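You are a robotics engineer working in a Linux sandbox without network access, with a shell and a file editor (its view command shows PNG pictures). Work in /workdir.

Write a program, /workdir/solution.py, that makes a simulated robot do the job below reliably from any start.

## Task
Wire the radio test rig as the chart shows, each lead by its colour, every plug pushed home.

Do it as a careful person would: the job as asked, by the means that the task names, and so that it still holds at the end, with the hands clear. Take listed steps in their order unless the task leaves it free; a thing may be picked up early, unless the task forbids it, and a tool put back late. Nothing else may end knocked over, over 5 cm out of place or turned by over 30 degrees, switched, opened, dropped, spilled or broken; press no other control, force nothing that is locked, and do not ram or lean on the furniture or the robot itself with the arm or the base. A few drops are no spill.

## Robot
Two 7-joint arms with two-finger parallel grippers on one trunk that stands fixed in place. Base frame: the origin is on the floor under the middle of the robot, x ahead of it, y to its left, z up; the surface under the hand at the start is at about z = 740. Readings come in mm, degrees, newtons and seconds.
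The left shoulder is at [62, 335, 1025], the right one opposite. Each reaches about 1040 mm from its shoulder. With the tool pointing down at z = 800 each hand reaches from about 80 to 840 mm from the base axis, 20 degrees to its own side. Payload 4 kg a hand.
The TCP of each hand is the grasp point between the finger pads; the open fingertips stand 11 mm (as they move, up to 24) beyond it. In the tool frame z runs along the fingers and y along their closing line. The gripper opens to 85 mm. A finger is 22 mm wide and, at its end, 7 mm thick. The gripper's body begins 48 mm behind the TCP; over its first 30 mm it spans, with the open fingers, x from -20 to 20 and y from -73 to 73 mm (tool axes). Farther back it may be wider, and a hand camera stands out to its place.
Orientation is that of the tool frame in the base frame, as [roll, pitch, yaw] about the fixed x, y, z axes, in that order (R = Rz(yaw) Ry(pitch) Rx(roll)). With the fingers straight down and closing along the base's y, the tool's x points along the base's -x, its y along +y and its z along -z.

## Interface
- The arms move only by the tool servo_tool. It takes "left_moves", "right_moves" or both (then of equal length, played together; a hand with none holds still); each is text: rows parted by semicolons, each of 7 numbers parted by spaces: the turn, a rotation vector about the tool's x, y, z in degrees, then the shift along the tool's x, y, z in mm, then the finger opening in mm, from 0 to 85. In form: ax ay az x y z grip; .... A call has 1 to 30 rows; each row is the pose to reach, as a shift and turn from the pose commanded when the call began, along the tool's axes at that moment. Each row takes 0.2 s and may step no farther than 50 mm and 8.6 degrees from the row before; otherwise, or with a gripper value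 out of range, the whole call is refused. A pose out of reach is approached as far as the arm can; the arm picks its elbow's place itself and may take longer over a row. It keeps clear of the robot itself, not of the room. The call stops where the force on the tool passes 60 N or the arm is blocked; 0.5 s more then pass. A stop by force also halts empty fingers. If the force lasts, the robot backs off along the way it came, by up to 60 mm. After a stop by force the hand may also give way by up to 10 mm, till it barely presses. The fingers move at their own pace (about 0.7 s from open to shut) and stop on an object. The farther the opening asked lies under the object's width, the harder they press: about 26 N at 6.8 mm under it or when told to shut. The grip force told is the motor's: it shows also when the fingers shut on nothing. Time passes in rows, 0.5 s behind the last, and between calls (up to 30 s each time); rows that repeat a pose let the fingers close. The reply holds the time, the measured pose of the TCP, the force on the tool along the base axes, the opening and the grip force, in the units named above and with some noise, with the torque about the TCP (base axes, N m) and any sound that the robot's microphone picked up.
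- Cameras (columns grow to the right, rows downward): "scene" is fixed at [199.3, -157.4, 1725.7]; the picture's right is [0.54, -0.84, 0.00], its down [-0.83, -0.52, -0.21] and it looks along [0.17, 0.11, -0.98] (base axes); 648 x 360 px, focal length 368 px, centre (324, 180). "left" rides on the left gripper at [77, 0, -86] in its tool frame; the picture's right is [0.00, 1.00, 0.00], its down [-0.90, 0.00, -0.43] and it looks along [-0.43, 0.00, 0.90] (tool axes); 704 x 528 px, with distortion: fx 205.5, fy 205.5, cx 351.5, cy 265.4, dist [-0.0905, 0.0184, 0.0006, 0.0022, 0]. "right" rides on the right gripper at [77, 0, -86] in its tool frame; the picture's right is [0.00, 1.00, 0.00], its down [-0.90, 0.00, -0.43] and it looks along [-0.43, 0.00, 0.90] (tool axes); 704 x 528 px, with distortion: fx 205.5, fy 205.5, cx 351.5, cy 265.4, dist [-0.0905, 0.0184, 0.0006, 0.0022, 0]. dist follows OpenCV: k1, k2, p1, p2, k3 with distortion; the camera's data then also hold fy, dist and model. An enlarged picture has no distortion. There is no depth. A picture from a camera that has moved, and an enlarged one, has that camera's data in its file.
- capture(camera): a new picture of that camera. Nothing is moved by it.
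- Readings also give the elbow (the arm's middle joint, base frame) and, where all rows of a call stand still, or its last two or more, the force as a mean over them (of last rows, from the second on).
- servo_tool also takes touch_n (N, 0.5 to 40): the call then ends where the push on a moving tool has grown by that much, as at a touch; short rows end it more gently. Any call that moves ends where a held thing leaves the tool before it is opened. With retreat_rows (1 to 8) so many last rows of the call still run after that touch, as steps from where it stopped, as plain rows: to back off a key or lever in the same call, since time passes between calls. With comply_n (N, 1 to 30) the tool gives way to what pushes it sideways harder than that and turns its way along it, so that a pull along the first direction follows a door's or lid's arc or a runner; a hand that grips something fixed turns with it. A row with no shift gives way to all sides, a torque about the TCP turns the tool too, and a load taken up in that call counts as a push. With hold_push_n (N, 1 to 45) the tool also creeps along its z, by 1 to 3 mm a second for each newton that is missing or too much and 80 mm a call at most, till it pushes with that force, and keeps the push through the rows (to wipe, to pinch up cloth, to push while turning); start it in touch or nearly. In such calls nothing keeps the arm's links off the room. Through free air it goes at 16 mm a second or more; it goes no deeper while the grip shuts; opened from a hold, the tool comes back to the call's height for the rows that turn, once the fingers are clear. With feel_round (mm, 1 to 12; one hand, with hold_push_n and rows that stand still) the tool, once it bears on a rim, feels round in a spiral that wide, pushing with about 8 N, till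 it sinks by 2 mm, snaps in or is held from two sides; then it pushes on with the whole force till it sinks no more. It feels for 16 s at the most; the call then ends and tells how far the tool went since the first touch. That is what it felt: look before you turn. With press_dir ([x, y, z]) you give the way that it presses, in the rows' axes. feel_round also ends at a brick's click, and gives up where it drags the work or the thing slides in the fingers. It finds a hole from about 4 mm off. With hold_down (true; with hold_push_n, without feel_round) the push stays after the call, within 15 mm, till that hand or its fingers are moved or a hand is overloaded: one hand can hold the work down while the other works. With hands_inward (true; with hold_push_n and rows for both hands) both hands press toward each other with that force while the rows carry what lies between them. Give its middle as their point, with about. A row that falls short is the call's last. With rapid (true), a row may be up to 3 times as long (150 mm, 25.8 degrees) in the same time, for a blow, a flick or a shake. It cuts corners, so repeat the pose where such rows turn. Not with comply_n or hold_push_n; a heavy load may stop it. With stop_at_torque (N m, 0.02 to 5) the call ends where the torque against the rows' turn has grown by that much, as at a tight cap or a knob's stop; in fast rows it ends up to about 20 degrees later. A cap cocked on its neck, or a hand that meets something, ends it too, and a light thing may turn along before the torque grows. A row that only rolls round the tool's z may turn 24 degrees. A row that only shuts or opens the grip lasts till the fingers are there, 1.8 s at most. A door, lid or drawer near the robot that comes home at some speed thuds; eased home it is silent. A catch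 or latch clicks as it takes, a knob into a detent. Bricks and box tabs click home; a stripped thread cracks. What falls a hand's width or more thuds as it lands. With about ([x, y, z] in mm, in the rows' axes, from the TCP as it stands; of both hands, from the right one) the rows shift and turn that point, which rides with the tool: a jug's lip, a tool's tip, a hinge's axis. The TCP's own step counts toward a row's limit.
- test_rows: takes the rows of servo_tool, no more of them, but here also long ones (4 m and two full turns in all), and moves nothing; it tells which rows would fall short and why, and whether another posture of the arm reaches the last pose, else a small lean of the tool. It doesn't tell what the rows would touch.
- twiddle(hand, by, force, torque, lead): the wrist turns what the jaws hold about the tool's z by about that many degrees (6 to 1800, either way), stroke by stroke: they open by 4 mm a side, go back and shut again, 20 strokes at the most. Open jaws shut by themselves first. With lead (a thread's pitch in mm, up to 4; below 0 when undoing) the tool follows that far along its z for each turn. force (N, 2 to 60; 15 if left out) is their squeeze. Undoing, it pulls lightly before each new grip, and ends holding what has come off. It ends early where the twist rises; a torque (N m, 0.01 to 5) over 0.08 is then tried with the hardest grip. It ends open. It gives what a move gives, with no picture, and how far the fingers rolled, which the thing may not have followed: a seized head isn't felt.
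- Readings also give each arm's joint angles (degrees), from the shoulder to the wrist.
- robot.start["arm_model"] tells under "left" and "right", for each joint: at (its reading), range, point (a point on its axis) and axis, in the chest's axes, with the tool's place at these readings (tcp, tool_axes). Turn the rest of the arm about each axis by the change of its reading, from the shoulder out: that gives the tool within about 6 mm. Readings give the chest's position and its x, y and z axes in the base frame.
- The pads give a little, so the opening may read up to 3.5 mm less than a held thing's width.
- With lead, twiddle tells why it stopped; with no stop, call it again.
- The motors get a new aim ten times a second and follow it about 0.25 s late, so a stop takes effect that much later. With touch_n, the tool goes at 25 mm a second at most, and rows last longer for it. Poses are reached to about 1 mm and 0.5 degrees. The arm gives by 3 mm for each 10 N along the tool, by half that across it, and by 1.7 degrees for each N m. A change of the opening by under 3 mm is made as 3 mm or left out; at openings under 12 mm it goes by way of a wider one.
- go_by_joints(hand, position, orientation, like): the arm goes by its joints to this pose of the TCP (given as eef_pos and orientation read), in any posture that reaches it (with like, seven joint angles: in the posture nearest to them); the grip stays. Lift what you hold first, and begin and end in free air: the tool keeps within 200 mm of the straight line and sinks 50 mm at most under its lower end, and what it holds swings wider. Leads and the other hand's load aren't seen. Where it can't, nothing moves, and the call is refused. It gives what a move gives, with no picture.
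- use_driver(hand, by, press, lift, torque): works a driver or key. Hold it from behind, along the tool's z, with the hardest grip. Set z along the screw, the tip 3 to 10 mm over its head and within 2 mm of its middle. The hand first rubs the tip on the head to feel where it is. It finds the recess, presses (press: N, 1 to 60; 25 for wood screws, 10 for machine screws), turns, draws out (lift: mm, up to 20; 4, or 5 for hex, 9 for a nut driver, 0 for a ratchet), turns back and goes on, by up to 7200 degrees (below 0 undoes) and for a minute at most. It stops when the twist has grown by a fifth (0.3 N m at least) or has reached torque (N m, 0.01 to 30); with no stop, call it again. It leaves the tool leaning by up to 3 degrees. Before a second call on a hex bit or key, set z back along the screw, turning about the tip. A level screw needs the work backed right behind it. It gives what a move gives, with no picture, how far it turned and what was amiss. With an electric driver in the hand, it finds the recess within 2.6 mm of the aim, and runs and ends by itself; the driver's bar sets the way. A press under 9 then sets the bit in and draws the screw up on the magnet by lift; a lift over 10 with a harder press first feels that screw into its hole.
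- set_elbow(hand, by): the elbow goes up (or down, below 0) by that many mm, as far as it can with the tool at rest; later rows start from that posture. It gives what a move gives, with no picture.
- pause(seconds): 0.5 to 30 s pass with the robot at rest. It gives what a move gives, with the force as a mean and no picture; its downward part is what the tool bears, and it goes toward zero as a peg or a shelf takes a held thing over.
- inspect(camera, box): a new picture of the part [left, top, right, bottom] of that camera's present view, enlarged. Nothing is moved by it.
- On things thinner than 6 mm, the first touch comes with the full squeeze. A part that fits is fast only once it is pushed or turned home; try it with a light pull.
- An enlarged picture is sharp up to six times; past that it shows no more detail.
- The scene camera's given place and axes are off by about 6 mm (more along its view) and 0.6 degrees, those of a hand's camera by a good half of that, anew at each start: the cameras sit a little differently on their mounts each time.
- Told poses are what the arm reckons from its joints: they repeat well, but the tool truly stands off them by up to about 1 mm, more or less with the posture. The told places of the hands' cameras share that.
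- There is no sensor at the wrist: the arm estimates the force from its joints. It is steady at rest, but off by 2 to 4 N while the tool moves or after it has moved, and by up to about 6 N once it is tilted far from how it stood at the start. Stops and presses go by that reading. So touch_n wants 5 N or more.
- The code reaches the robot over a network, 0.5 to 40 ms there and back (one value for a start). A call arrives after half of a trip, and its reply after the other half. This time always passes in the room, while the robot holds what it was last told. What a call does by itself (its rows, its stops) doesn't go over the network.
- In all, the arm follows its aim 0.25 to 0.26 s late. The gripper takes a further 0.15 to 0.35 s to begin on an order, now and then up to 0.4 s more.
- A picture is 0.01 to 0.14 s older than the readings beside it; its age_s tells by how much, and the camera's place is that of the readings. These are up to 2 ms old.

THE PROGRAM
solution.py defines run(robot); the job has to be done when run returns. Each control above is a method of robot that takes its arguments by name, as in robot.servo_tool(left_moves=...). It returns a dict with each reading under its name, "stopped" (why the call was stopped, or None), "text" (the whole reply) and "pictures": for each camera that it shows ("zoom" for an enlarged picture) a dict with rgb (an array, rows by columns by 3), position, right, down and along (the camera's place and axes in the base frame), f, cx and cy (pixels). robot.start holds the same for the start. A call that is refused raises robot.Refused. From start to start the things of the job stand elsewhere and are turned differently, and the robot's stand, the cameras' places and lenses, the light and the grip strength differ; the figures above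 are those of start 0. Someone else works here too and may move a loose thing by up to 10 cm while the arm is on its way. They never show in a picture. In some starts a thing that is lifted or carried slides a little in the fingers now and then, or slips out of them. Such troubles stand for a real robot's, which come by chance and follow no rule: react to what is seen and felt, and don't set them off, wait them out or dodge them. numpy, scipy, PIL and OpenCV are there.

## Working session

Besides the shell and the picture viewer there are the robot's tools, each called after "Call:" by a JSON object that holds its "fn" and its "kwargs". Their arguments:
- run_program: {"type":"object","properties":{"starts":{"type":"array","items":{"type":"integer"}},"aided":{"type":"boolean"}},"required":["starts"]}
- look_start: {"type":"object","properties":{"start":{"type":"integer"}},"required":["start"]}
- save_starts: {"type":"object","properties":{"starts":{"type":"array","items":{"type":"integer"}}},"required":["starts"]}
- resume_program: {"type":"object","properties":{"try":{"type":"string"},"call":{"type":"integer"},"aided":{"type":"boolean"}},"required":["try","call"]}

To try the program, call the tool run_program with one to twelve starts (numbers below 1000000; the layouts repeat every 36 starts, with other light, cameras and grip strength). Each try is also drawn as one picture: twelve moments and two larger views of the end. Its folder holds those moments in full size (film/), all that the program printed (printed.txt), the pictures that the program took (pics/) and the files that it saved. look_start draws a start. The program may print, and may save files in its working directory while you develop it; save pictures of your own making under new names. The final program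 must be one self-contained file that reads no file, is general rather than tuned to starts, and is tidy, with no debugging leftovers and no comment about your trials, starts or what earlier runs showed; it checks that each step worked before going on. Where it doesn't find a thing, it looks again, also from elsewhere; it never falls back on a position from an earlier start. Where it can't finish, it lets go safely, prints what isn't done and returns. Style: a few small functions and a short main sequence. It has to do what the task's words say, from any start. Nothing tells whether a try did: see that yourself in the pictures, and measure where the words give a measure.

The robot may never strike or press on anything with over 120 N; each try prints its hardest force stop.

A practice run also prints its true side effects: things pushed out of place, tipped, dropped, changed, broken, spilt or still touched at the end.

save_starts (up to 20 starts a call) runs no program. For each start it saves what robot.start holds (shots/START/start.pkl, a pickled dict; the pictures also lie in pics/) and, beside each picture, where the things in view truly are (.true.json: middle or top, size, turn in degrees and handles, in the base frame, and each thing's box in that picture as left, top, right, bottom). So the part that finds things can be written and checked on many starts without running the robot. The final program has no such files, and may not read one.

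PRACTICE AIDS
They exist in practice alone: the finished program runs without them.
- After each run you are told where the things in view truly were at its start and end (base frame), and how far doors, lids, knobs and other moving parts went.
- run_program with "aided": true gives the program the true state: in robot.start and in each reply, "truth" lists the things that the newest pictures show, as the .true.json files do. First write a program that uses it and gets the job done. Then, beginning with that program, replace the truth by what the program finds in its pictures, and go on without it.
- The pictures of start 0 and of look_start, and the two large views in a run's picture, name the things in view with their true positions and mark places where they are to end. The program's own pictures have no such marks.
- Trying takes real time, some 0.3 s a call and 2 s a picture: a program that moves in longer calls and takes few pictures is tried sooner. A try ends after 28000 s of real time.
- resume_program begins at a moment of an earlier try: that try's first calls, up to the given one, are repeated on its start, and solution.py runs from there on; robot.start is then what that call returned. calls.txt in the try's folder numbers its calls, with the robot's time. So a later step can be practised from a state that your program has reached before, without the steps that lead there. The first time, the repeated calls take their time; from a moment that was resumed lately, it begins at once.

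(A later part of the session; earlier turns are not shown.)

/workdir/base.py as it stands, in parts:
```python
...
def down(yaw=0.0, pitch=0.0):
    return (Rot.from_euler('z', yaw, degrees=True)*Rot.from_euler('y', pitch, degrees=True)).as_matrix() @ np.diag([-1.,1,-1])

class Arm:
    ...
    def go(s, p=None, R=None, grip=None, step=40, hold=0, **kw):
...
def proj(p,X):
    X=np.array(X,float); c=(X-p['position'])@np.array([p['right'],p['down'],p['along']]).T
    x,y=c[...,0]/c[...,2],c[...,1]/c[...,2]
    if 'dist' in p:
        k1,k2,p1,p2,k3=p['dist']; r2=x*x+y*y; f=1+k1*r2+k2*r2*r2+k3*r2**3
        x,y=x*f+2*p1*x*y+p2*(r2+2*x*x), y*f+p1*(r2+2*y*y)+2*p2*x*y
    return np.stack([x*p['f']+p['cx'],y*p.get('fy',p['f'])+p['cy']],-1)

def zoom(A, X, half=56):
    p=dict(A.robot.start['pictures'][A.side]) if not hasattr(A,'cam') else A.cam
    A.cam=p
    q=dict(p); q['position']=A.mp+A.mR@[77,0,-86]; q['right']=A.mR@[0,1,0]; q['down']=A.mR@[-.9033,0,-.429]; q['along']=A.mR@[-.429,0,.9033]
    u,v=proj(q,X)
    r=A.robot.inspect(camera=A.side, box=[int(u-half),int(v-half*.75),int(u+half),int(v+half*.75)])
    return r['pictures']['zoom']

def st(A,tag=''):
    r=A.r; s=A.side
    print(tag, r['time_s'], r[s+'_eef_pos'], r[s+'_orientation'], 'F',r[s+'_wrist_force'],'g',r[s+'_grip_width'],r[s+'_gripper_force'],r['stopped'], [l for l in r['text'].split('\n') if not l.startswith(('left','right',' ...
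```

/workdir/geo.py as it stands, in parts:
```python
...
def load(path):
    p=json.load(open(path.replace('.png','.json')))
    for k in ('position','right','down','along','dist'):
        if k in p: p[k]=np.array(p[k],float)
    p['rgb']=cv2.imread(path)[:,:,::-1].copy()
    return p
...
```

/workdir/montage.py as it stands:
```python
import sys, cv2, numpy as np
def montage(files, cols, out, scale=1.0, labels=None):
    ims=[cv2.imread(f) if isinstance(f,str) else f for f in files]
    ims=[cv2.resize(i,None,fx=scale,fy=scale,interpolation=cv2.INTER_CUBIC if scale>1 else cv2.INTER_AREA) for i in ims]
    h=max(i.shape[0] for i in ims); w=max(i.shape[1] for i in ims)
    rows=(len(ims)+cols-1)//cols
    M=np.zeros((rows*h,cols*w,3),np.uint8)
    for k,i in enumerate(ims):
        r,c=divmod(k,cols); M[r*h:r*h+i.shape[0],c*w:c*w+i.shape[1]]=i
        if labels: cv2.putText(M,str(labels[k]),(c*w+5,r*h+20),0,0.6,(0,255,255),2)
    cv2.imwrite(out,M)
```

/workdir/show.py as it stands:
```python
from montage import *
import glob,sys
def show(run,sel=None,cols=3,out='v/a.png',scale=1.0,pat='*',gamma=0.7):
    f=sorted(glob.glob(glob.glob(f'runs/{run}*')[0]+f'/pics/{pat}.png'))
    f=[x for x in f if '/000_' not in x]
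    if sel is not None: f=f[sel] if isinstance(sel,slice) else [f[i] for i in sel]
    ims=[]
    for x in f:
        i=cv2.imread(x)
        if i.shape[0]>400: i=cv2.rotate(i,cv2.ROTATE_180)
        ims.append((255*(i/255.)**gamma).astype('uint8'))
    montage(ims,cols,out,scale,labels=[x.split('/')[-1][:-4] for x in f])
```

View /workdir/v/a.png

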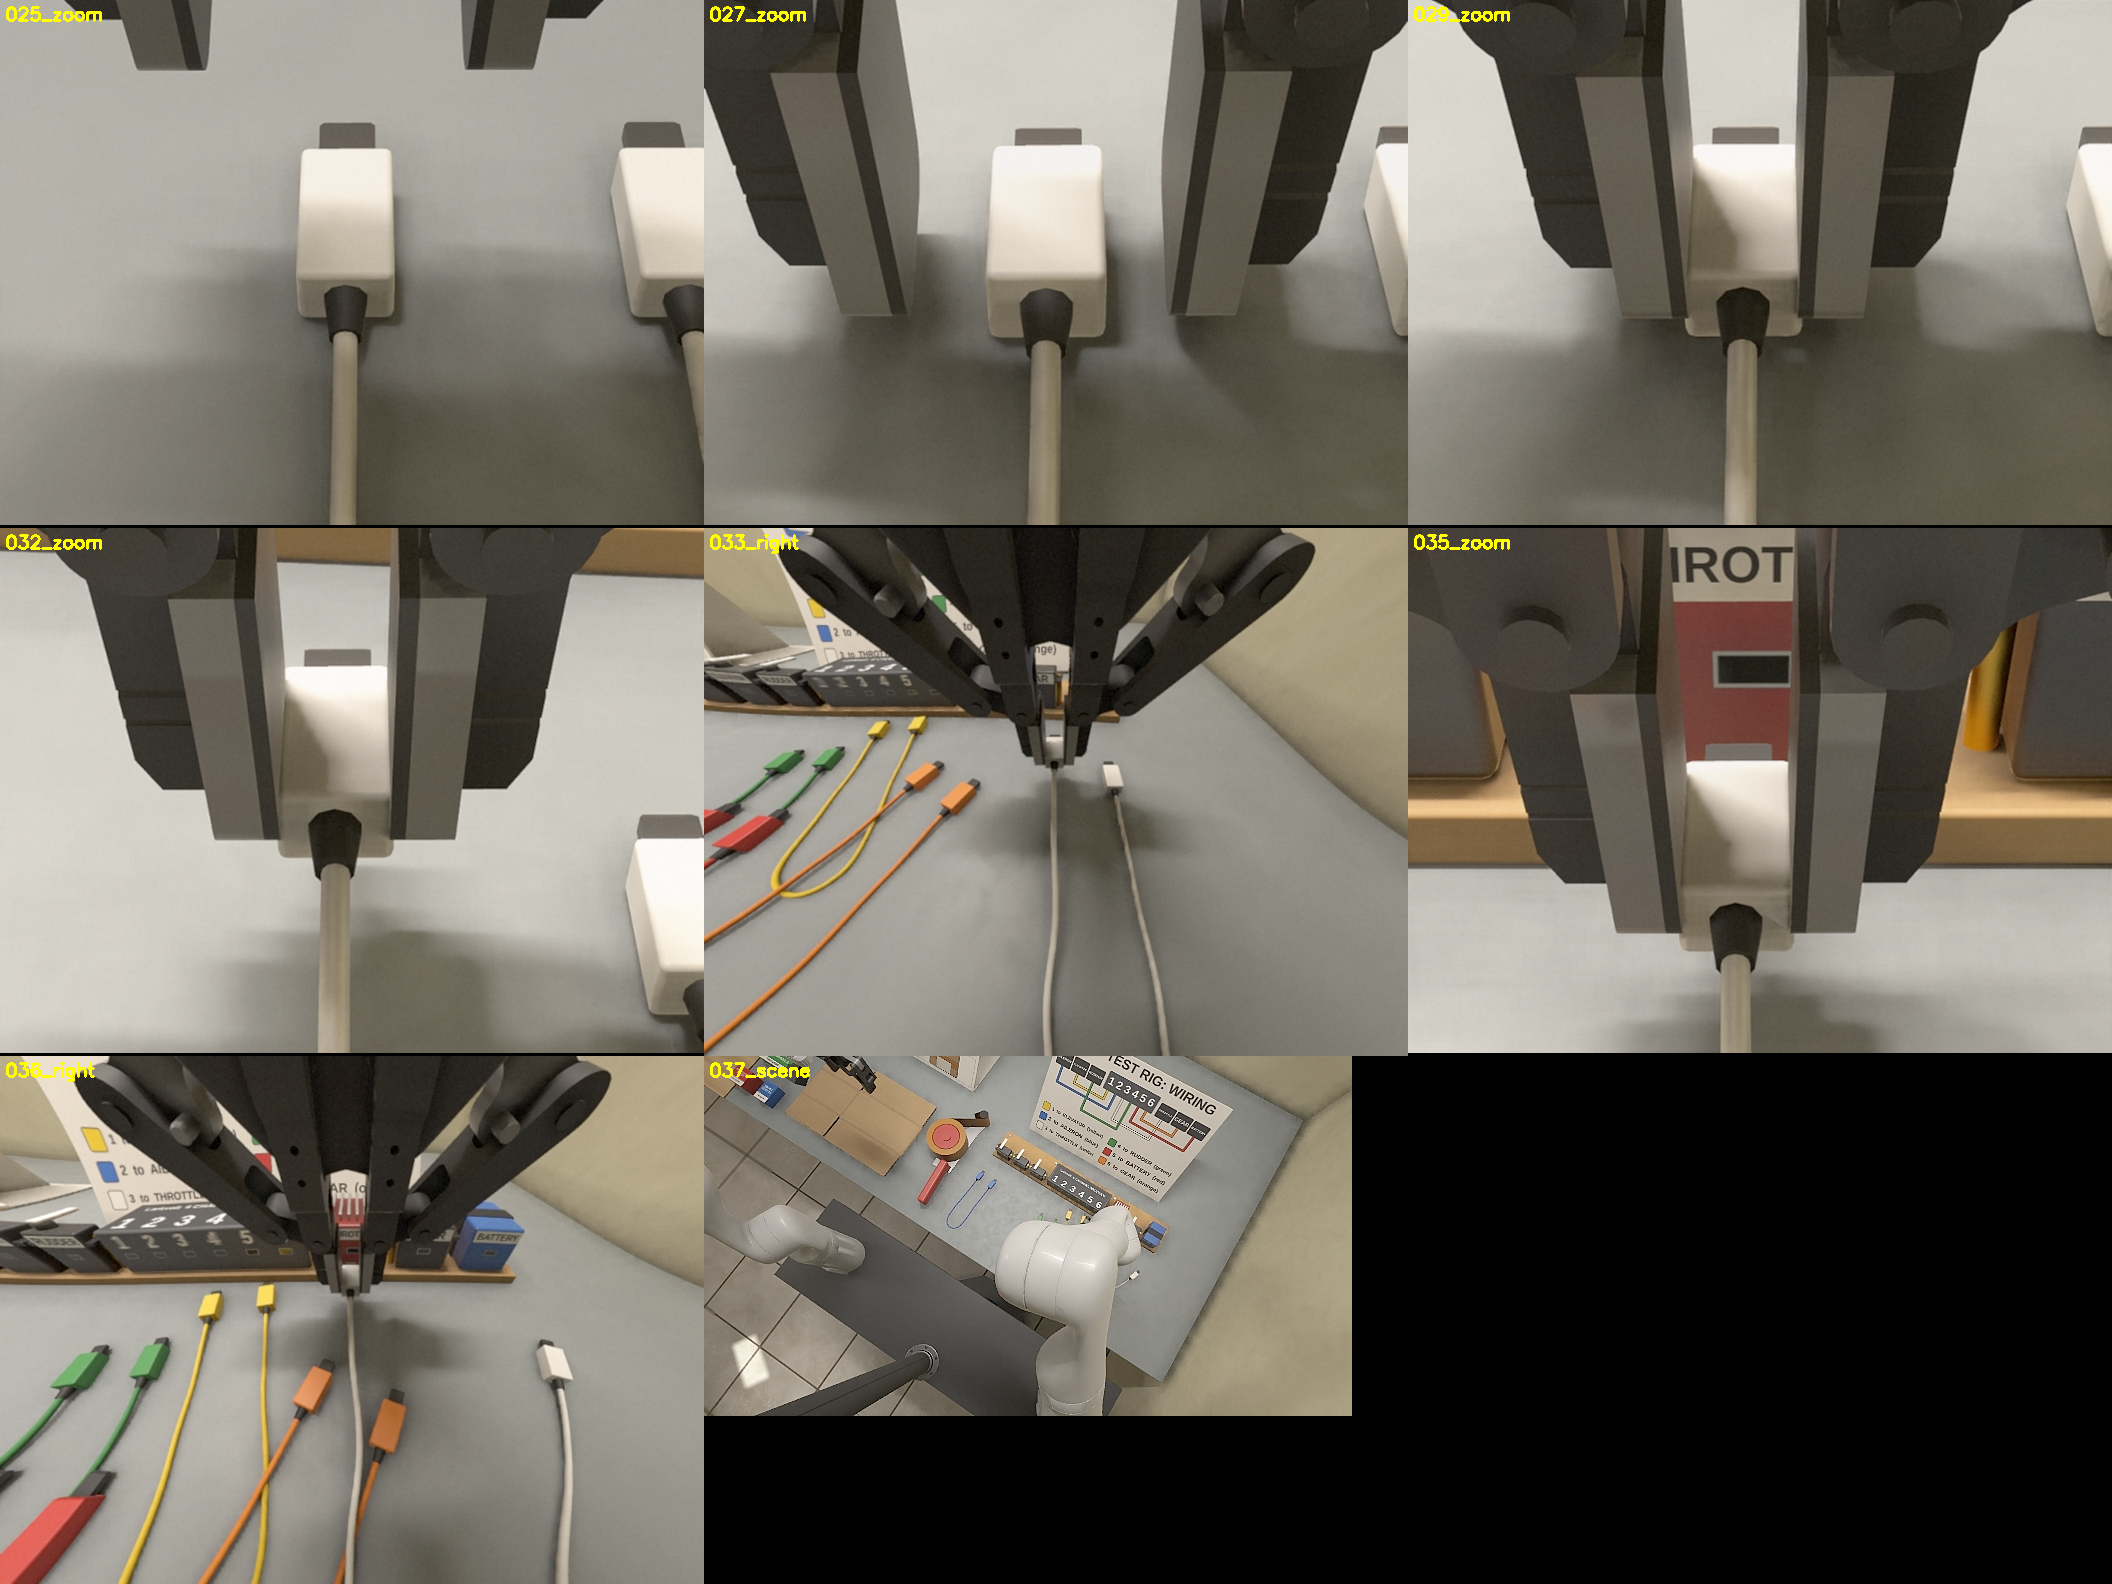

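```bash
cd /workdir; cat base.py > solution.py; cat >> solution.py <<'E'

def tr(r,name):
    print('   ',[(t['centre'],t['yaw'],t['tilt']) for t in r.get('truth',{}).get('things',[]) if t['name']==name] if isinstance(r.get('truth'),dict) else [(t['centre'],t['yaw'],t['tilt']) for t in r.get('truth',[]) if t['name']==name])
def run(robot):
    R = Arm(robot,'right'); L = Arm(robot,'left'); R.grip=0
    R.cam=robot.capture(camera='right')['pictures']['right']; L.cam=robot.capture(camera='left')['pictures']['left']
    S=np.array([514,-219,767.])
    R.go(R.p+[10,-1.5,0],step=10,hold=2); st(R,'front')
    zoom(R,S-[10,0,0])
    for k in range(12):
        R.go(R.p+[2,0,0],step=2,hold=3); st(R,f'step{k}')
        if k in (1,2,3,5,8,11): zoom(R,S-[10,0,0])
        if R.r['right_wrist_force'][0]<-25: break
    r=robot.capture(camera='right'); tr(r,'white plug')
    R.go(R.p-[3,0,0],hold=3); st(R,'back')
    R.go(grip=18,hold=3); st(R,'open')
    zoom(R,S-[10,0,0])
    R.go(R.p+[0,0,30],step=10); st(R,'up')
    zoom(R,S-[10,0,0])
    r=robot.capture(camera='right'); tr(r,'white plug')
    R.go([500,-100,950],down(0,0),grip=12)
    M=down(0,0); M=Rot.from_euler('x',-60,degrees=True).as_matrix()@down(-90,0)
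    L.go([500,200,1050],down(-90,0)); st(L)
    L.go([500,10,990],M); st(L)
    robot.capture(camera='left')
    zoom(L,[500,-100,945],80)
E
```

```text
(no output)
```

Call:
{"fn": "resume_program", "kwargs": {"try": "runs/005_start0", "call": 32, "aided": true}}

```text
start 0: the program ran to its end; ended at 61 s after 34 calls; force stops 0; side effects: none; picture: runs/006_start0/film.png
truly, at the start (base frame, mm): yellow lead middle [389.0, -154.0, 742.0]; yellow plug middle [479.0, -112.0, 744.0], turned -77.0 degrees; yellow plug middle [489.0, -153.0, 744.0], turned -77.0 degrees; blue lead middle [341.0, 141.0, 742.0]; blue plug middle [440.0, 156.0, 744.0], turned -94.0 degrees; blue plug middle [438.0, 114.0, 744.0], turned -94.0 degrees; white lead middle [328.0, -333.0, 742.0]; white plug middle [424.0, -304.0, 744.0], turned -85.0 degrees; white plug middle [428.0, -346.0, 744.0], turned -85.0 degrees; green lead middle [331.0, -77.0, 742.0]; green plug middle [425.0, -51.0, 744.0], turned -80.0 degrees; green plug middle [432.0, -93.0, 744.0], turned -80.0 degrees; red lead middle [261.0, -80.0, 742.0]; red plug middle [360.0, -64.0, 744.0], turned -93.0 degrees; red plug middle [358.0, -106.0, 744.0], turned -93.0 degrees; orange lead middle [319.0, -182.0, 743.0]
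truly, at the end (base frame, mm): yellow lead middle [389.0, -154.0, 742.0]; yellow plug middle [479.0, -112.0, 744.0], turned -77.0 degrees; yellow plug middle [489.0, -153.0, 744.0], turned -77.0 degrees; blue lead middle [341.0, 141.0, 742.0]; blue plug middle [440.0, 156.0, 744.0], turned -94.0 degrees; blue plug middle [438.0, 114.0, 744.0], turned -94.0 degrees; white lead middle [389.0, -246.0, 748.0]; white plug middle [508.0, -220.0, 767.0], turned -90.0 degrees; white plug middle [434.0, -349.0, 744.0], turned -129.0 degrees; green lead middle [331.0, -77.0, 742.0]; green plug middle [425.0, -51.0, 744.0], turned -80.0 degrees; green plug middle [432.0, -93.0, 744.0], turned -80.0 degrees; red lead middle [261.0, -80.0, 742.0]; red plug middle [360.0, -64.0, 744.0], turned -93.0 degrees; red plug middle [358.0, -106.0, 744.0], turned -93.0 degrees; orange lead middle [319.0, -182.0, 743.0]
front 33.3 [482.3, -220.8, 790.9] [179.9, 15.1, -179.9] F [0.2, 1.4, 0.1] g 12.0 26.1 None []
step0 34.6 [484.6, -220.3, 791.2] [179.9, 15.1, -179.9] F [-0.5, 1.2, 0.9] g 12.0 25.5 None []
step1 36.0 [486.7, -220.7, 791.1] [179.9, 15.1, -179.9] F [-0.8, 1.8, -0.1] g 12.0 25.9 None []
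step2 37.3 [489.0, -220.3, 791.2] [179.9, 15.1, -179.9] F [-0.4, 1.3, -0.6] g 12.0 26.3 None []
step3 38.7 [490.3, -220.6, 791.0] [179.9, 15.1, -179.9] F [-1.9, 2.1, 0.2] g 12.0 26.1 None []
step4 40.0 [490.9, -220.4, 791.1] [179.9, 14.9, -179.9] F [-4.1, 1.3, 1.2] g 12.0 25.9 None []
step5 41.4 [491.3, -220.4, 791.2] [179.9, 14.8, -179.8] F [-6.2, 1.8, 2.4] g 12.0 25.2 None []
step6 42.7 [492.0, -220.7, 791.2] [179.9, 14.6, -179.8] F [-8.7, 2.3, 3.4] g 12.0 26.1 None []
step7 44.0 [493.3, -220.4, 791.3] [179.9, 14.5, -179.9] F [-9.8, 1.1, 3.8] g 12.0 25.6 None []
step8 45.4 [494.2, -220.3, 791.3] [179.9, 14.4, -179.8] F [-12.3, 0.5, 5.1] g 12.0 26.0 None []
step9 46.7 [497.9, -220.3, 791.2] [179.9, 14.6, -179.9] F [-8.2, 0.7, 3.0] g 12.0 25.4 None ['heard: snap']
step10 48.0 [498.1, -220.3, 791.3] [179.8, 14.4, -179.8] F [-11.8, 1.4, 4.5] g 12.0 26.0 None []
step11 49.4 [498.2, -220.3, 791.4] [179.8, 14.2, -179.8] F [-14.9, 0.6, 6.2] g 12.0 26.0 None []
    [([508.0, -220.0, 767.0], -90.0, 89), ([433.0, -349.0, 744.0], -129.0, 90)]
back 50.7 [498.1, -220.3, 791.3] [179.9, 14.5, -179.9] F [-11.4, -0.5, 4.4] g 12.0 25.8 None []
open 52.9 [498.1, -220.3, 791.4] [179.9, 14.5, -179.9] F [-0.6, -0.1, 0.8] g 18.1 0.1 None []
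up 54.2 [503.1, -220.8, 821.4] [-180.0, 15.1, -179.8] F [-0.2, 1.3, 1.2] g 18.1 0.0 None []
    [([508.0, -220.0, 767.0], -90.0, 90), ([434.0, -349.0, 744.0], -129.0, 90)]
 58.5 [474.9, 249.4, 1049.1] [179.8, 0.1, 112.6] F [-1.8, 0.5, 0.2] g 85.1 0.0 None []
 60.6 [547.3, 74.1, 989.5] [179.8, 59.9, 112.5] F [2.4, -3.0, 0.7] g 85.1 0.1 None []
```

```bash
cd /workdir; python3 -c "
from show import *
show('006',slice(2,None),cols=4,scale=0.75)
"
```

```text
(no output)
```

View /workdir/v/a.png

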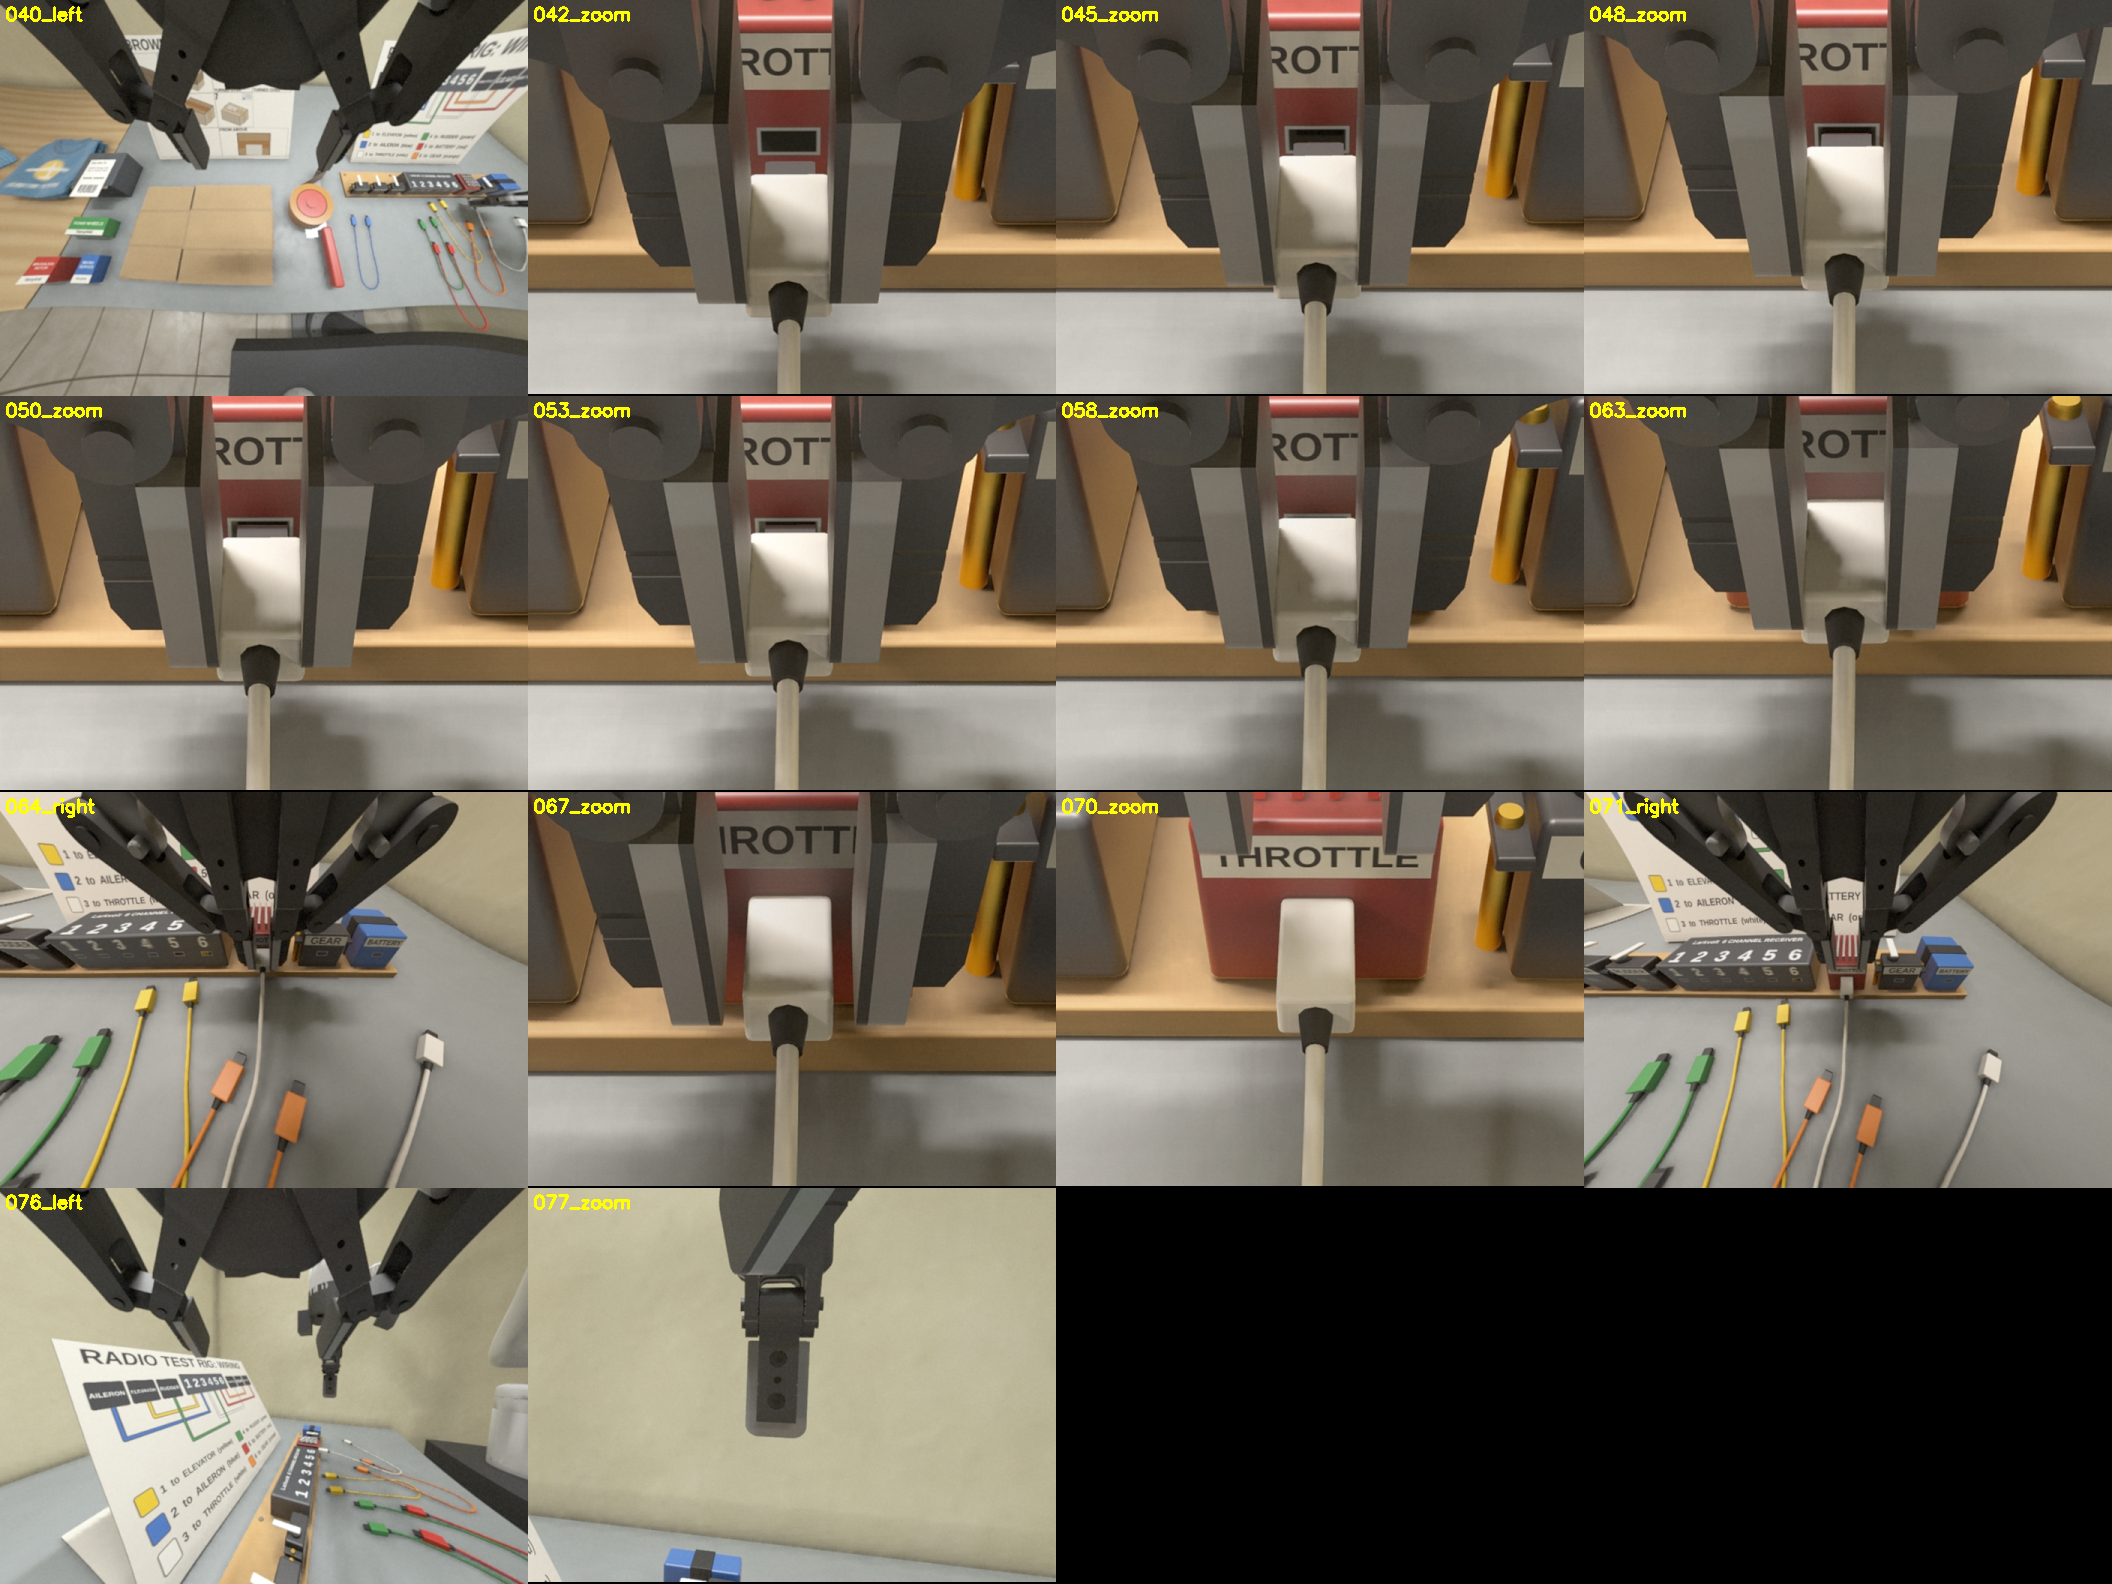

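```bash
cd /workdir; cat base.py > solution.py; cat >> solution.py <<'E'

def run(robot):
    R = Arm(robot,'right'); L = Arm(robot,'left'); R.grip=0
    R.cam=robot.capture(camera='right')['pictures']['right']
    S=np.array([514,-219,767.])
    P=np.array([485,-220.4,791.2]); M=down(0,-15)
    nose=M.T@(np.array([515,-220,767.])-[490,-220.4,791.2])
    for dy,dz,yaw,pit in [(0,0,0,0),(1,0,0,0),(2,0,0,0),(3,0,0,0),(-1.5,0,0,0),(-2.5,0,0,0),(0,1,0,0),(0,2,0,0),(0,3,0,0),(0,-1,0,0),(0,-2,0,0),(0,-3,0,0),(0,0,5,0),(0,0,10,0),(0,0,0,-5),(0,0,0,-10),(0,0,0,5),(0,0,0,10)]:
        M2=down(yaw,-15+pit)
        Q=P+[0,dy,dz]+M@nose-M2@nose
        R.go(Q,M2,hold=3); st(R,f'== {dy,dz,yaw,pit}')
        R.go(Q+[25,0,0],step=1.5,hold=2); st(R,'   in'); print('      d',np.round(R.mp-Q,1))
        zoom(R,S-[10,0,0])
        R.go(Q+[-2,0,0],step=3,hold=0); st(R,'   out')
        if R.mp[0]>Q[0]+2:
            R.go(Q+[-15,0,0],step=2,hold=0); st(R,'   out2')
E
```

```text
(no output)
```

Call:
{"fn": "resume_program", "kwargs": {"try": "runs/005_start0", "call": 32}}

```text
start 0: the program ran to its end; ended at 179 s after 73 calls; force stops 0; side effects: white lead a is still touched; picture: runs/007_start0/film.png
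truly, at the start (base frame, mm): yellow lead middle [389.0, -154.0, 742.0]; yellow plug middle [479.0, -112.0, 744.0], turned -77.0 degrees; yellow plug middle [489.0, -153.0, 744.0], turned -77.0 degrees; blue lead middle [341.0, 141.0, 742.0]; blue plug middle [440.0, 156.0, 744.0], turned -94.0 degrees; blue plug middle [438.0, 114.0, 744.0], turned -94.0 degrees; white lead middle [328.0, -333.0, 742.0]; white plug middle [424.0, -304.0, 744.0], turned -85.0 degrees; white plug middle [428.0, -346.0, 744.0], turned -85.0 degrees; green lead middle [331.0, -77.0, 742.0]; green plug middle [425.0, -51.0, 744.0], turned -80.0 degrees; green plug middle [432.0, -93.0, 744.0], turned -80.0 degrees; red lead middle [261.0, -80.0, 742.0]; red plug middle [360.0, -64.0, 744.0], turned -93.0 degrees; red plug middle [358.0, -106.0, 744.0], turned -93.0 degrees; orange lead middle [319.0, -182.0, 743.0]
truly, at the end (base frame, mm): yellow lead middle [389.0, -154.0, 742.0]; yellow plug middle [479.0, -112.0, 744.0], turned -77.0 degrees; yellow plug middle [489.0, -153.0, 744.0], turned -77.0 degrees; blue lead middle [341.0, 141.0, 742.0]; blue plug middle [440.0, 156.0, 744.0], turned -94.0 degrees; blue plug middle [438.0, 114.0, 744.0], turned -94.0 degrees; white lead middle [381.0, -246.0, 752.0]; white plug middle [490.0, -220.0, 771.0], turned -90.0 degrees; white plug middle [434.0, -349.0, 744.0], turned -138.0 degrees; green lead middle [331.0, -77.0, 742.0]; green plug middle [425.0, -51.0, 744.0], turned -80.0 degrees; green plug middle [432.0, -93.0, 744.0], turned -80.0 degrees; red lead middle [261.0, -80.0, 742.0]; red plug middle [360.0, -64.0, 744.0], turned -93.0 degrees; red plug middle [358.0, -106.0, 744.0], turned -93.0 degrees; orange lead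 middle [319.0, -182.0, 743.0]
9  0.3  0.8]
   out 119.9 [482.5, -221.3, 789.3] [-180.0, 15.1, 179.7] F [0.9, -0.4, -0.3] g 12.0 25.9 None ['heard: pop']
== (0, -3, 0, 0) 121.2 [484.4, -220.2, 788.0] [-180.0, 15.1, 179.7] F [0.5, 0.0, 0.1] g 12.0 25.4 None []
   in 125.6 [499.8, -220.1, 789.6] [179.9, 14.1, 179.9] F [-16.3, -1.1, 10.3] g 12.0 25.4 None ['heard: snap']
      d [14.8  0.3  1.4]
   out 127.9 [482.4, -220.6, 788.1] [-180.0, 15.1, 179.7] F [-0.5, 0.1, 0.7] g 12.0 25.4 None ['heard: pop']
== (0, 0, 5, 0) 129.2 [484.7, -222.5, 790.6] [180.0, 15.1, -175.4] F [-0.1, 0.4, 1.1] g 12.0 25.6 None []
   in 133.6 [499.1, -221.9, 789.9] [179.9, 13.9, -175.2] F [-15.1, -1.1, 5.0] g 12.0 25.8 None ['heard: snap']
      d [14.   0.7 -1.3]
   out 135.9 [482.3, -222.9, 791.3] [-179.9, 15.0, -175.2] F [0.6, 1.3, 0.4] g 12.0 25.7 None ['heard: pop']
== (0, 0, 10, 0) 137.2 [484.8, -225.6, 791.2] [-179.8, 15.0, -169.9] F [0.0, 1.5, 0.2] g 12.0 25.6 None []
   in 141.6 [497.0, -224.2, 790.3] [179.6, 13.6, -170.0] F [-21.0, 0.2, 6.4] g 12.0 25.4 None []
      d [11.6  0.5 -0.9]
   out 144.1 [483.3, -225.0, 791.3] [-180.0, 15.1, -170.2] F [0.5, 0.2, 0.3] g 12.0 25.5 None []
== (0, 0, 0, -5) 145.7 [481.9, -220.5, 789.1] [-180.0, 19.9, 179.9] F [0.1, 0.9, 0.5] g 12.0 26.4 None []
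   in 150.0 [498.0, -220.4, 788.6] [179.9, 19.2, -180.0] F [-15.1, -0.5, 8.3] g 12.0 26.3 None ['heard: snap']
      d [15.   0.  -0.3]
   out 152.5 [480.2, -220.5, 789.2] [-180.0, 20.0, 179.9] F [0.8, 0.7, 0.8] g 12.0 25.8 None ['heard: pop']
== (0, 0, 0, -10) 154.4 [480.5, -221.1, 786.4] [179.9, 25.1, 179.7] F [-0.3, 0.2, 1.2] g 12.0 25.6 None []
   in 158.8 [491.9, -220.5, 785.5] [179.9, 23.7, -180.0] F [-24.2, -0.7, 7.3] g 12.0 26.0 None []
      d [10.7 -0.1 -1. ]
   out 161.3 [478.5, -221.0, 785.7] [-180.0, 25.1, 179.7] F [-0.5, 0.5, 1.2] g 12.0 25.4 None []
== (0, 0, 0, 5) 164.0 [486.4, -220.8, 793.0] [-179.9, 10.1, 179.9] F [0.9, 0.9, 0.0] g 12.0 25.8 None []
   in 168.3 [501.2, -220.5, 791.4] [-179.8, 8.7, -180.0] F [-16.7, 0.4, 3.2] g 12.0 25.9 None ['heard: snap']
      d [14.  -0.1 -1.9]
   out 170.9 [484.6, -220.8, 793.2] [-179.8, 10.2, 180.0] F [1.2, 0.7, -0.1] g 12.0 26.4 None ['heard: pop']
== (0, 0, 0, 10) 172.2 [488.7, -220.7, 794.6] [179.9, 5.2, 179.9] F [0.7, 0.7, 0.2] g 12.0 25.9 None []
   in 176.5 [500.5, -220.5, 793.7] [-179.9, 3.3, -179.9] F [-22.7, -0.9, 6.8] g 12.0 25.2 None []
      d [10.9 -0.1 -1.5]
   out 179.1 [486.2, -220.8, 795.0] [179.9, 5.2, 179.9] F [1.4, -0.1, -0.6] g 12.0 25.8 None []
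```

```bash
cd /workdir; cut -c1-140 runs/007_start0/printed.txt | grep -v out | head -40
```

```text
== (0, 0, 0, 0) 33.2 [485.2, -220.7, 791.4] [179.9, 15.1, -179.9] F [-0.2, 1.3, 0.5] g 12.0 25.5 None []
   in 37.6 [498.4, -220.1, 791.7] [179.9, 13.7, 179.9] F [-21.7, 1.5, 8.7] g 12.0 25.8 None ['heard: snap']
      d [13.4  0.3  0.5]
== (1, 0, 0, 0) 41.2 [484.6, -219.6, 791.7] [-180.0, 15.1, 179.7] F [1.2, 0.2, 0.0] g 12.0 25.7 None []
   in 45.6 [498.4, -219.9, 791.5] [-180.0, 13.8, 179.8] F [-19.5, -0.5, 9.6] g 12.0 25.3 None ['heard: snap']
      d [13.4 -0.5  0.3]
== (2, 0, 0, 0) 49.2 [484.7, -218.6, 791.4] [-180.0, 15.1, 179.7] F [-0.6, 1.2, 0.2] g 12.0 25.5 None []
   in 53.6 [498.4, -219.7, 791.6] [-179.9, 13.9, 179.7] F [-18.7, -1.8, 9.2] g 12.0 25.6 None ['heard: snap']
      d [13.4 -1.3  0.4]
== (3, 0, 0, 0) 57.2 [484.6, -217.5, 791.2] [-180.0, 15.1, 179.7] F [0.2, 0.8, 1.0] g 12.0 25.8 None []
   in 61.6 [491.8, -217.8, 789.6] [-180.0, 12.8, 179.9] F [-29.8, -0.3, 8.3] g 12.0 25.7 None []
      d [ 6.8 -0.4 -1.6]
== (-1.5, 0, 0, 0) 65.2 [484.4, -222.1, 792.0] [-180.0, 15.1, 179.7] F [0.1, -0.6, 0.5] g 12.0 26.0 None []
   in 69.6 [499.6, -220.6, 790.7] [179.8, 13.8, 179.9] F [-17.4, 1.7, 5.5] g 12.0 25.4 None ['heard: snap']
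      d [14.6  1.3 -0.5]
== (-2.5, 0, 0, 0) 73.2 [484.4, -223.6, 791.2] [180.0, 15.1, 179.7] F [-1.1, 0.8, 0.4] g 12.0 25.6 None []
   in 77.6 [491.7, -222.6, 789.7] [-180.0, 12.9, 179.8] F [-28.7, -0.5, 8.9] g 12.0 26.2 None []
      d [ 6.7  0.3 -1.5]
== (0, 1, 0, 0) 81.2 [484.5, -220.9, 792.5] [-180.0, 15.1, 179.7] F [-0.4, 0.7, 1.0] g 12.0 26.6 None []
   in 85.6 [499.9, -220.3, 790.5] [179.9, 13.8, 179.8] F [-16.1, 0.9, 2.9] g 12.0 26.2 None ['heard: snap']
      d [14.9  0.1 -1.7]
== (0, 2, 0, 0) 89.2 [484.4, -220.7, 793.6] [180.0, 15.1, 179.7] F [1.0, 0.6, 1.2] g 12.0 25.5 None []
   in 93.6 [500.0, -220.2, 790.7] [-179.9, 13.8, 179.9] F [-14.4, 0.2, 2.8] g 12.0 25.9 None ['heard: snap']
      d [15.   0.2 -2.5]
== (0, 3, 0, 0) 97.2 [484.1, -221.1, 794.4] [-180.0, 15.1, 179.7] F [-0.6, 0.3, 0.4] g 12.0 25.5 None []
   in 101.6 [492.8, -220.7, 792.3] [180.0, 13.0, 179.8] F [-27.5, -1.5, 9.4] g 12.0 26.0 None []
      d [ 7.8 -0.3 -1.9]
== (0, -1, 0, 0) 105.2 [484.8, -220.3, 790.1] [-180.0, 15.1, 179.7] F [0.3, 1.1, 1.5] g 12.0 25.8 None []
   in 109.6 [499.7, -220.1, 790.0] [179.9, 14.0, 179.9] F [-17.8, -0.4, 6.8] g 12.0 25.9 None ['heard: snap']
      d [14.7  0.3 -0.2]
== (0, -2, 0, 0) 113.2 [484.0, -220.6, 789.1] [-180.0, 15.1, 179.7] F [0.9, 1.2, 0.0] g 12.0 26.1 None []
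   in 117.6 [499.9, -220.1, 790.0] [179.9, 14.1, 179.9] F [-19.5, -0.3, 9.6] g 12.0 26.3 None ['heard: snap']
      d [14.9  0.3  0.8]
== (0, -3, 0, 0) 121.2 [484.4, -220.2, 788.0] [-180.0, 15.1, 179.7] F [0.5, 0.0, 0.1] g 12.0 25.4 None []
   in 125.6 [499.8, -220.1, 789.6] [179.9, 14.1, 179.9] F [-16.3, -1.1, 10.3] g 12.0 25.4 None ['heard: snap']
      d [14.8  0.3  1.4]
== (0, 0, 5, 0) 129.2 [484.7, -222.5, 790.6] [180.0, 15.1, -175.4] F [-0.1, 0.4, 1.1] g 12.0 25.6 None []
   in 133.6 [499.1, -221.9, 789.9] [179.9, 13.9, -175.2] F [-15.1, -1.1, 5.0] g 12.0 25.8 None ['heard: snap']
      d [14.   0.7 -1.3]
== (0, 0, 10, 0) 137.2 [484.8, -225.6, 791.2] [-179.8, 15.0, -169.9] F [0.0, 1.5, 0.2] g 12.0 25.6 None []
```

```bash
cd /workdir; cat > rigfind.py <<'E'
from geo import *
import pickle
def ortho(p,x0,x1,y0,y1,z,res):
    X,Y=np.meshgrid(np.arange(x1,x0,-res),np.arange(y1,y0,-res),indexing='ij')
    P=np.stack([X,Y,np.full_like(X,z)],-1).astype(float)
    uv=proj(p,P).astype(np.float32)
    return cv2.remap(p['rgb'],uv[...,0],uv[...,1],cv2.INTER_LINEAR)
if __name__=='__main__':
    from montage import montage
    ims=[];lab=[]
    for s in (0,10,11,14,23,28):
        d=pickle.load(open(f'shots/{s}/start.pkl','rb'))
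        for c,z in (('left',786),('right',786),('scene',740)):
            o=ortho(d['pictures'][c],100,1000,-800,450,z,2.)[:,:,::-1].copy()
            for y in range(-800,450,100): cv2.line(o,(int((450-y)/2),440),(int((450-y)/2),450),(0,255,255),1 if y else 3)
            ims.append(o);lab.append(f'{s}{c}')
    montage(ims,3,'v/a.png',0.85,lab)
E
python3 rigfind.py
cat base.py > solution.py; cat >> solution.py <<'E'

def rows(A,poses):
    return ';'.join(' '.join(f'{v:.2f}' for v in np.r_[Rot.from_matrix(A.R.T@R).as_rotvec(degrees=True),A.R.T@(np.array(p)-A.p),30]) for p,R in poses)
def run(robot):
    R = Arm(robot,'right'); L = Arm(robot,'left')
    L.go([400,400,1050])
    for poses in ([([430,-300,800],down(0,0))],[([430,-300,800],down(40,0))],[([430,-300,800],down(70,0)),([500,-100,800],down(0,0))],[([430,-300,800],down(-100,0))],[([330,-300,770],down(0,-15))],[([720,50,790],down(0,0))],[([450,70,770],down(90,-10))]):
        t=time.time()
        r=robot.test_rows(right_moves=rows(R,poses)); print(poses[0][0],time.time()-t,{k:v for k,v in r.items()})
    r=R.go([430,-300,900]); print({k:v for k,v in r.items() if k!='text'})
E
```

```text
(no output)
```

Call:
{"fn": "run_program", "kwargs": {"starts": [0]}}

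```text
start 0: the program ran to its end; ended at 5 s after 9 calls; force stops 0; side effects: none; picture: runs/008_start0/film.png
truly, at the start (base frame, mm): yellow lead middle [389.0, -154.0, 742.0]; yellow plug middle [479.0, -112.0, 744.0], turned -77.0 degrees; yellow plug middle [489.0, -153.0, 744.0], turned -77.0 degrees; blue lead middle [341.0, 141.0, 742.0]; blue plug middle [440.0, 156.0, 744.0], turned -94.0 degrees; blue plug middle [438.0, 114.0, 744.0], turned -94.0 degrees; white lead middle [328.0, -333.0, 742.0]; white plug middle [424.0, -304.0, 744.0], turned -85.0 degrees; white plug middle [428.0, -346.0, 744.0], turned -85.0 degrees; green lead middle [331.0, -77.0, 742.0]; green plug middle [425.0, -51.0, 744.0], turned -80.0 degrees; green plug middle [432.0, -93.0, 744.0], turned -80.0 degrees; red lead middle [261.0, -80.0, 742.0]; red plug middle [360.0, -64.0, 744.0], turned -93.0 degrees; red plug middle [358.0, -106.0, 744.0], turned -93.0 degrees; orange lead middle [319.0, -182.0, 743.0]
truly, at the end (base frame, mm): yellow lead middle [389.0, -154.0, 742.0]; yellow plug middle [479.0, -112.0, 744.0], turned -77.0 degrees; yellow plug middle [489.0, -153.0, 744.0], turned -77.0 degrees; blue lead middle [341.0, 141.0, 742.0]; blue plug middle [440.0, 156.0, 744.0], turned -94.0 degrees; blue plug middle [438.0, 114.0, 744.0], turned -94.0 degrees; white lead middle [328.0, -333.0, 742.0]; white plug middle [424.0, -304.0, 744.0], turned -85.0 degrees; white plug middle [428.0, -346.0, 744.0], turned -85.0 degrees; green lead middle [331.0, -77.0, 742.0]; green plug middle [425.0, -51.0, 744.0], turned -80.0 degrees; green plug middle [432.0, -93.0, 744.0], turned -80.0 degrees; red lead middle [261.0, -80.0, 742.0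]; red plug middle [360.0, -64.0, 744.0], turned -93.0 degrees; red plug middle [358.0, -106.0, 744.0], turned -93.0 degrees; orange lead middle [319.0, -182.0, 743.0]
 'every row is in reach', 'every row is in reach': '', 'pictures': {}}
[430, -300, 800] 0.22336530685424805 {'stopped': None, 'text': 'every row is in reach', 'every row is in reach': '', 'pictures': {}}
[430, -300, 800] 0.17933917045593262 {'stopped': None, 'text': 'every row is in reach', 'every row is in reach': '', 'pictures': {}}
[330, -300, 770] 0.5394003391265869 {'stopped': None, 'text': 'right hand would fall short: row 1 (row 1: joint 4 at its end (1 is at the shoulder); short by 47.0 mm and 2.0 degrees; no clear posture reaches the last pose from here; it does with the tool turned by [-10.0, 11.0, -3.0] degrees about the base axes)', 'right hand would fall short': 'row 1 (row 1: joint 4 at its end (1 is at the shoulder); short by 47.0 mm and 2.0 degrees; no clear posture reaches the last pose from here; it does with the tool turned by [-10.0, 11.0, -3.0] degrees about the base axes)', 'pictures': {}}
[720, 50, 790] 0.7162704467773438 {'stopped': None, 'text': 'right hand would fall short: row 1 (row 1: joint 4 at its end (1 is at the shoulder); short by 39.0 mm and 0.0 degrees; no clear posture reaches the last pose from here; it does with the tool turned by [21.0, -21.0, 0.0] degrees about the base axes)', 'right hand would fall short': 'row 1 (row 1: joint 4 at its end (1 is at the shoulder); short by 39.0 mm and 0.0 degrees; no clear posture reaches the last pose from here; it does with the tool turned by [21.0, -21.0, 0.0] degrees about the base axes)', 'pictures': {}}
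[450, 70, 770] 0.2004103660583496 {'stopped': None, 'text': 'every row is in reach', 'every row is in reach': '', 'pictures': {}}
{'stopped': None, 'time_s': 5.0, 'left_eef_pos': [399.9, 400.2, 1050.3], 'left_orientation': [-180.0, 0.0, -179.9], 'left_wrist_force': [-0.6, -1.2, -0.5], 'left_moment': [0.29, 0.05, -0.16], 'left_grip_width': 85.1, 'left_gripper_force': 0.0, 'left_joint angles': [-65.8, 15.5, -67.6, 97.9, 14.7, 76.4, 175.3], 'left_elbow': [95.1, 431.0, 1432.0], 'right_eef_pos': [429.8, -300.1, 900.4], 'right_orientation': [-180.0, -0.1, 179.9], 'right_wrist_force': [1.0, 0.3, 1.1], 'right_moment': [-0.23, 0.09, 0.09], 'right_grip_width': 85.1, 'right_gripper_force': 0.1, 'right_joint angles': [-34.9, 30.2, -55.5, 111.8, 30.6, 54.2, 144.2], 'right_elbow': [225.1, -455.3, 1391.1], "right joints allow a turn about the tool's z of": [360.0, -70.0], 'chest position': [0.1, 0.1, 1024.8], 'chest axes': [[1.0, 0.0, 0.0], [0.0, 1.0, 0.0], [0.0, 0.0, 1.0]], 'pictures': {}}
```

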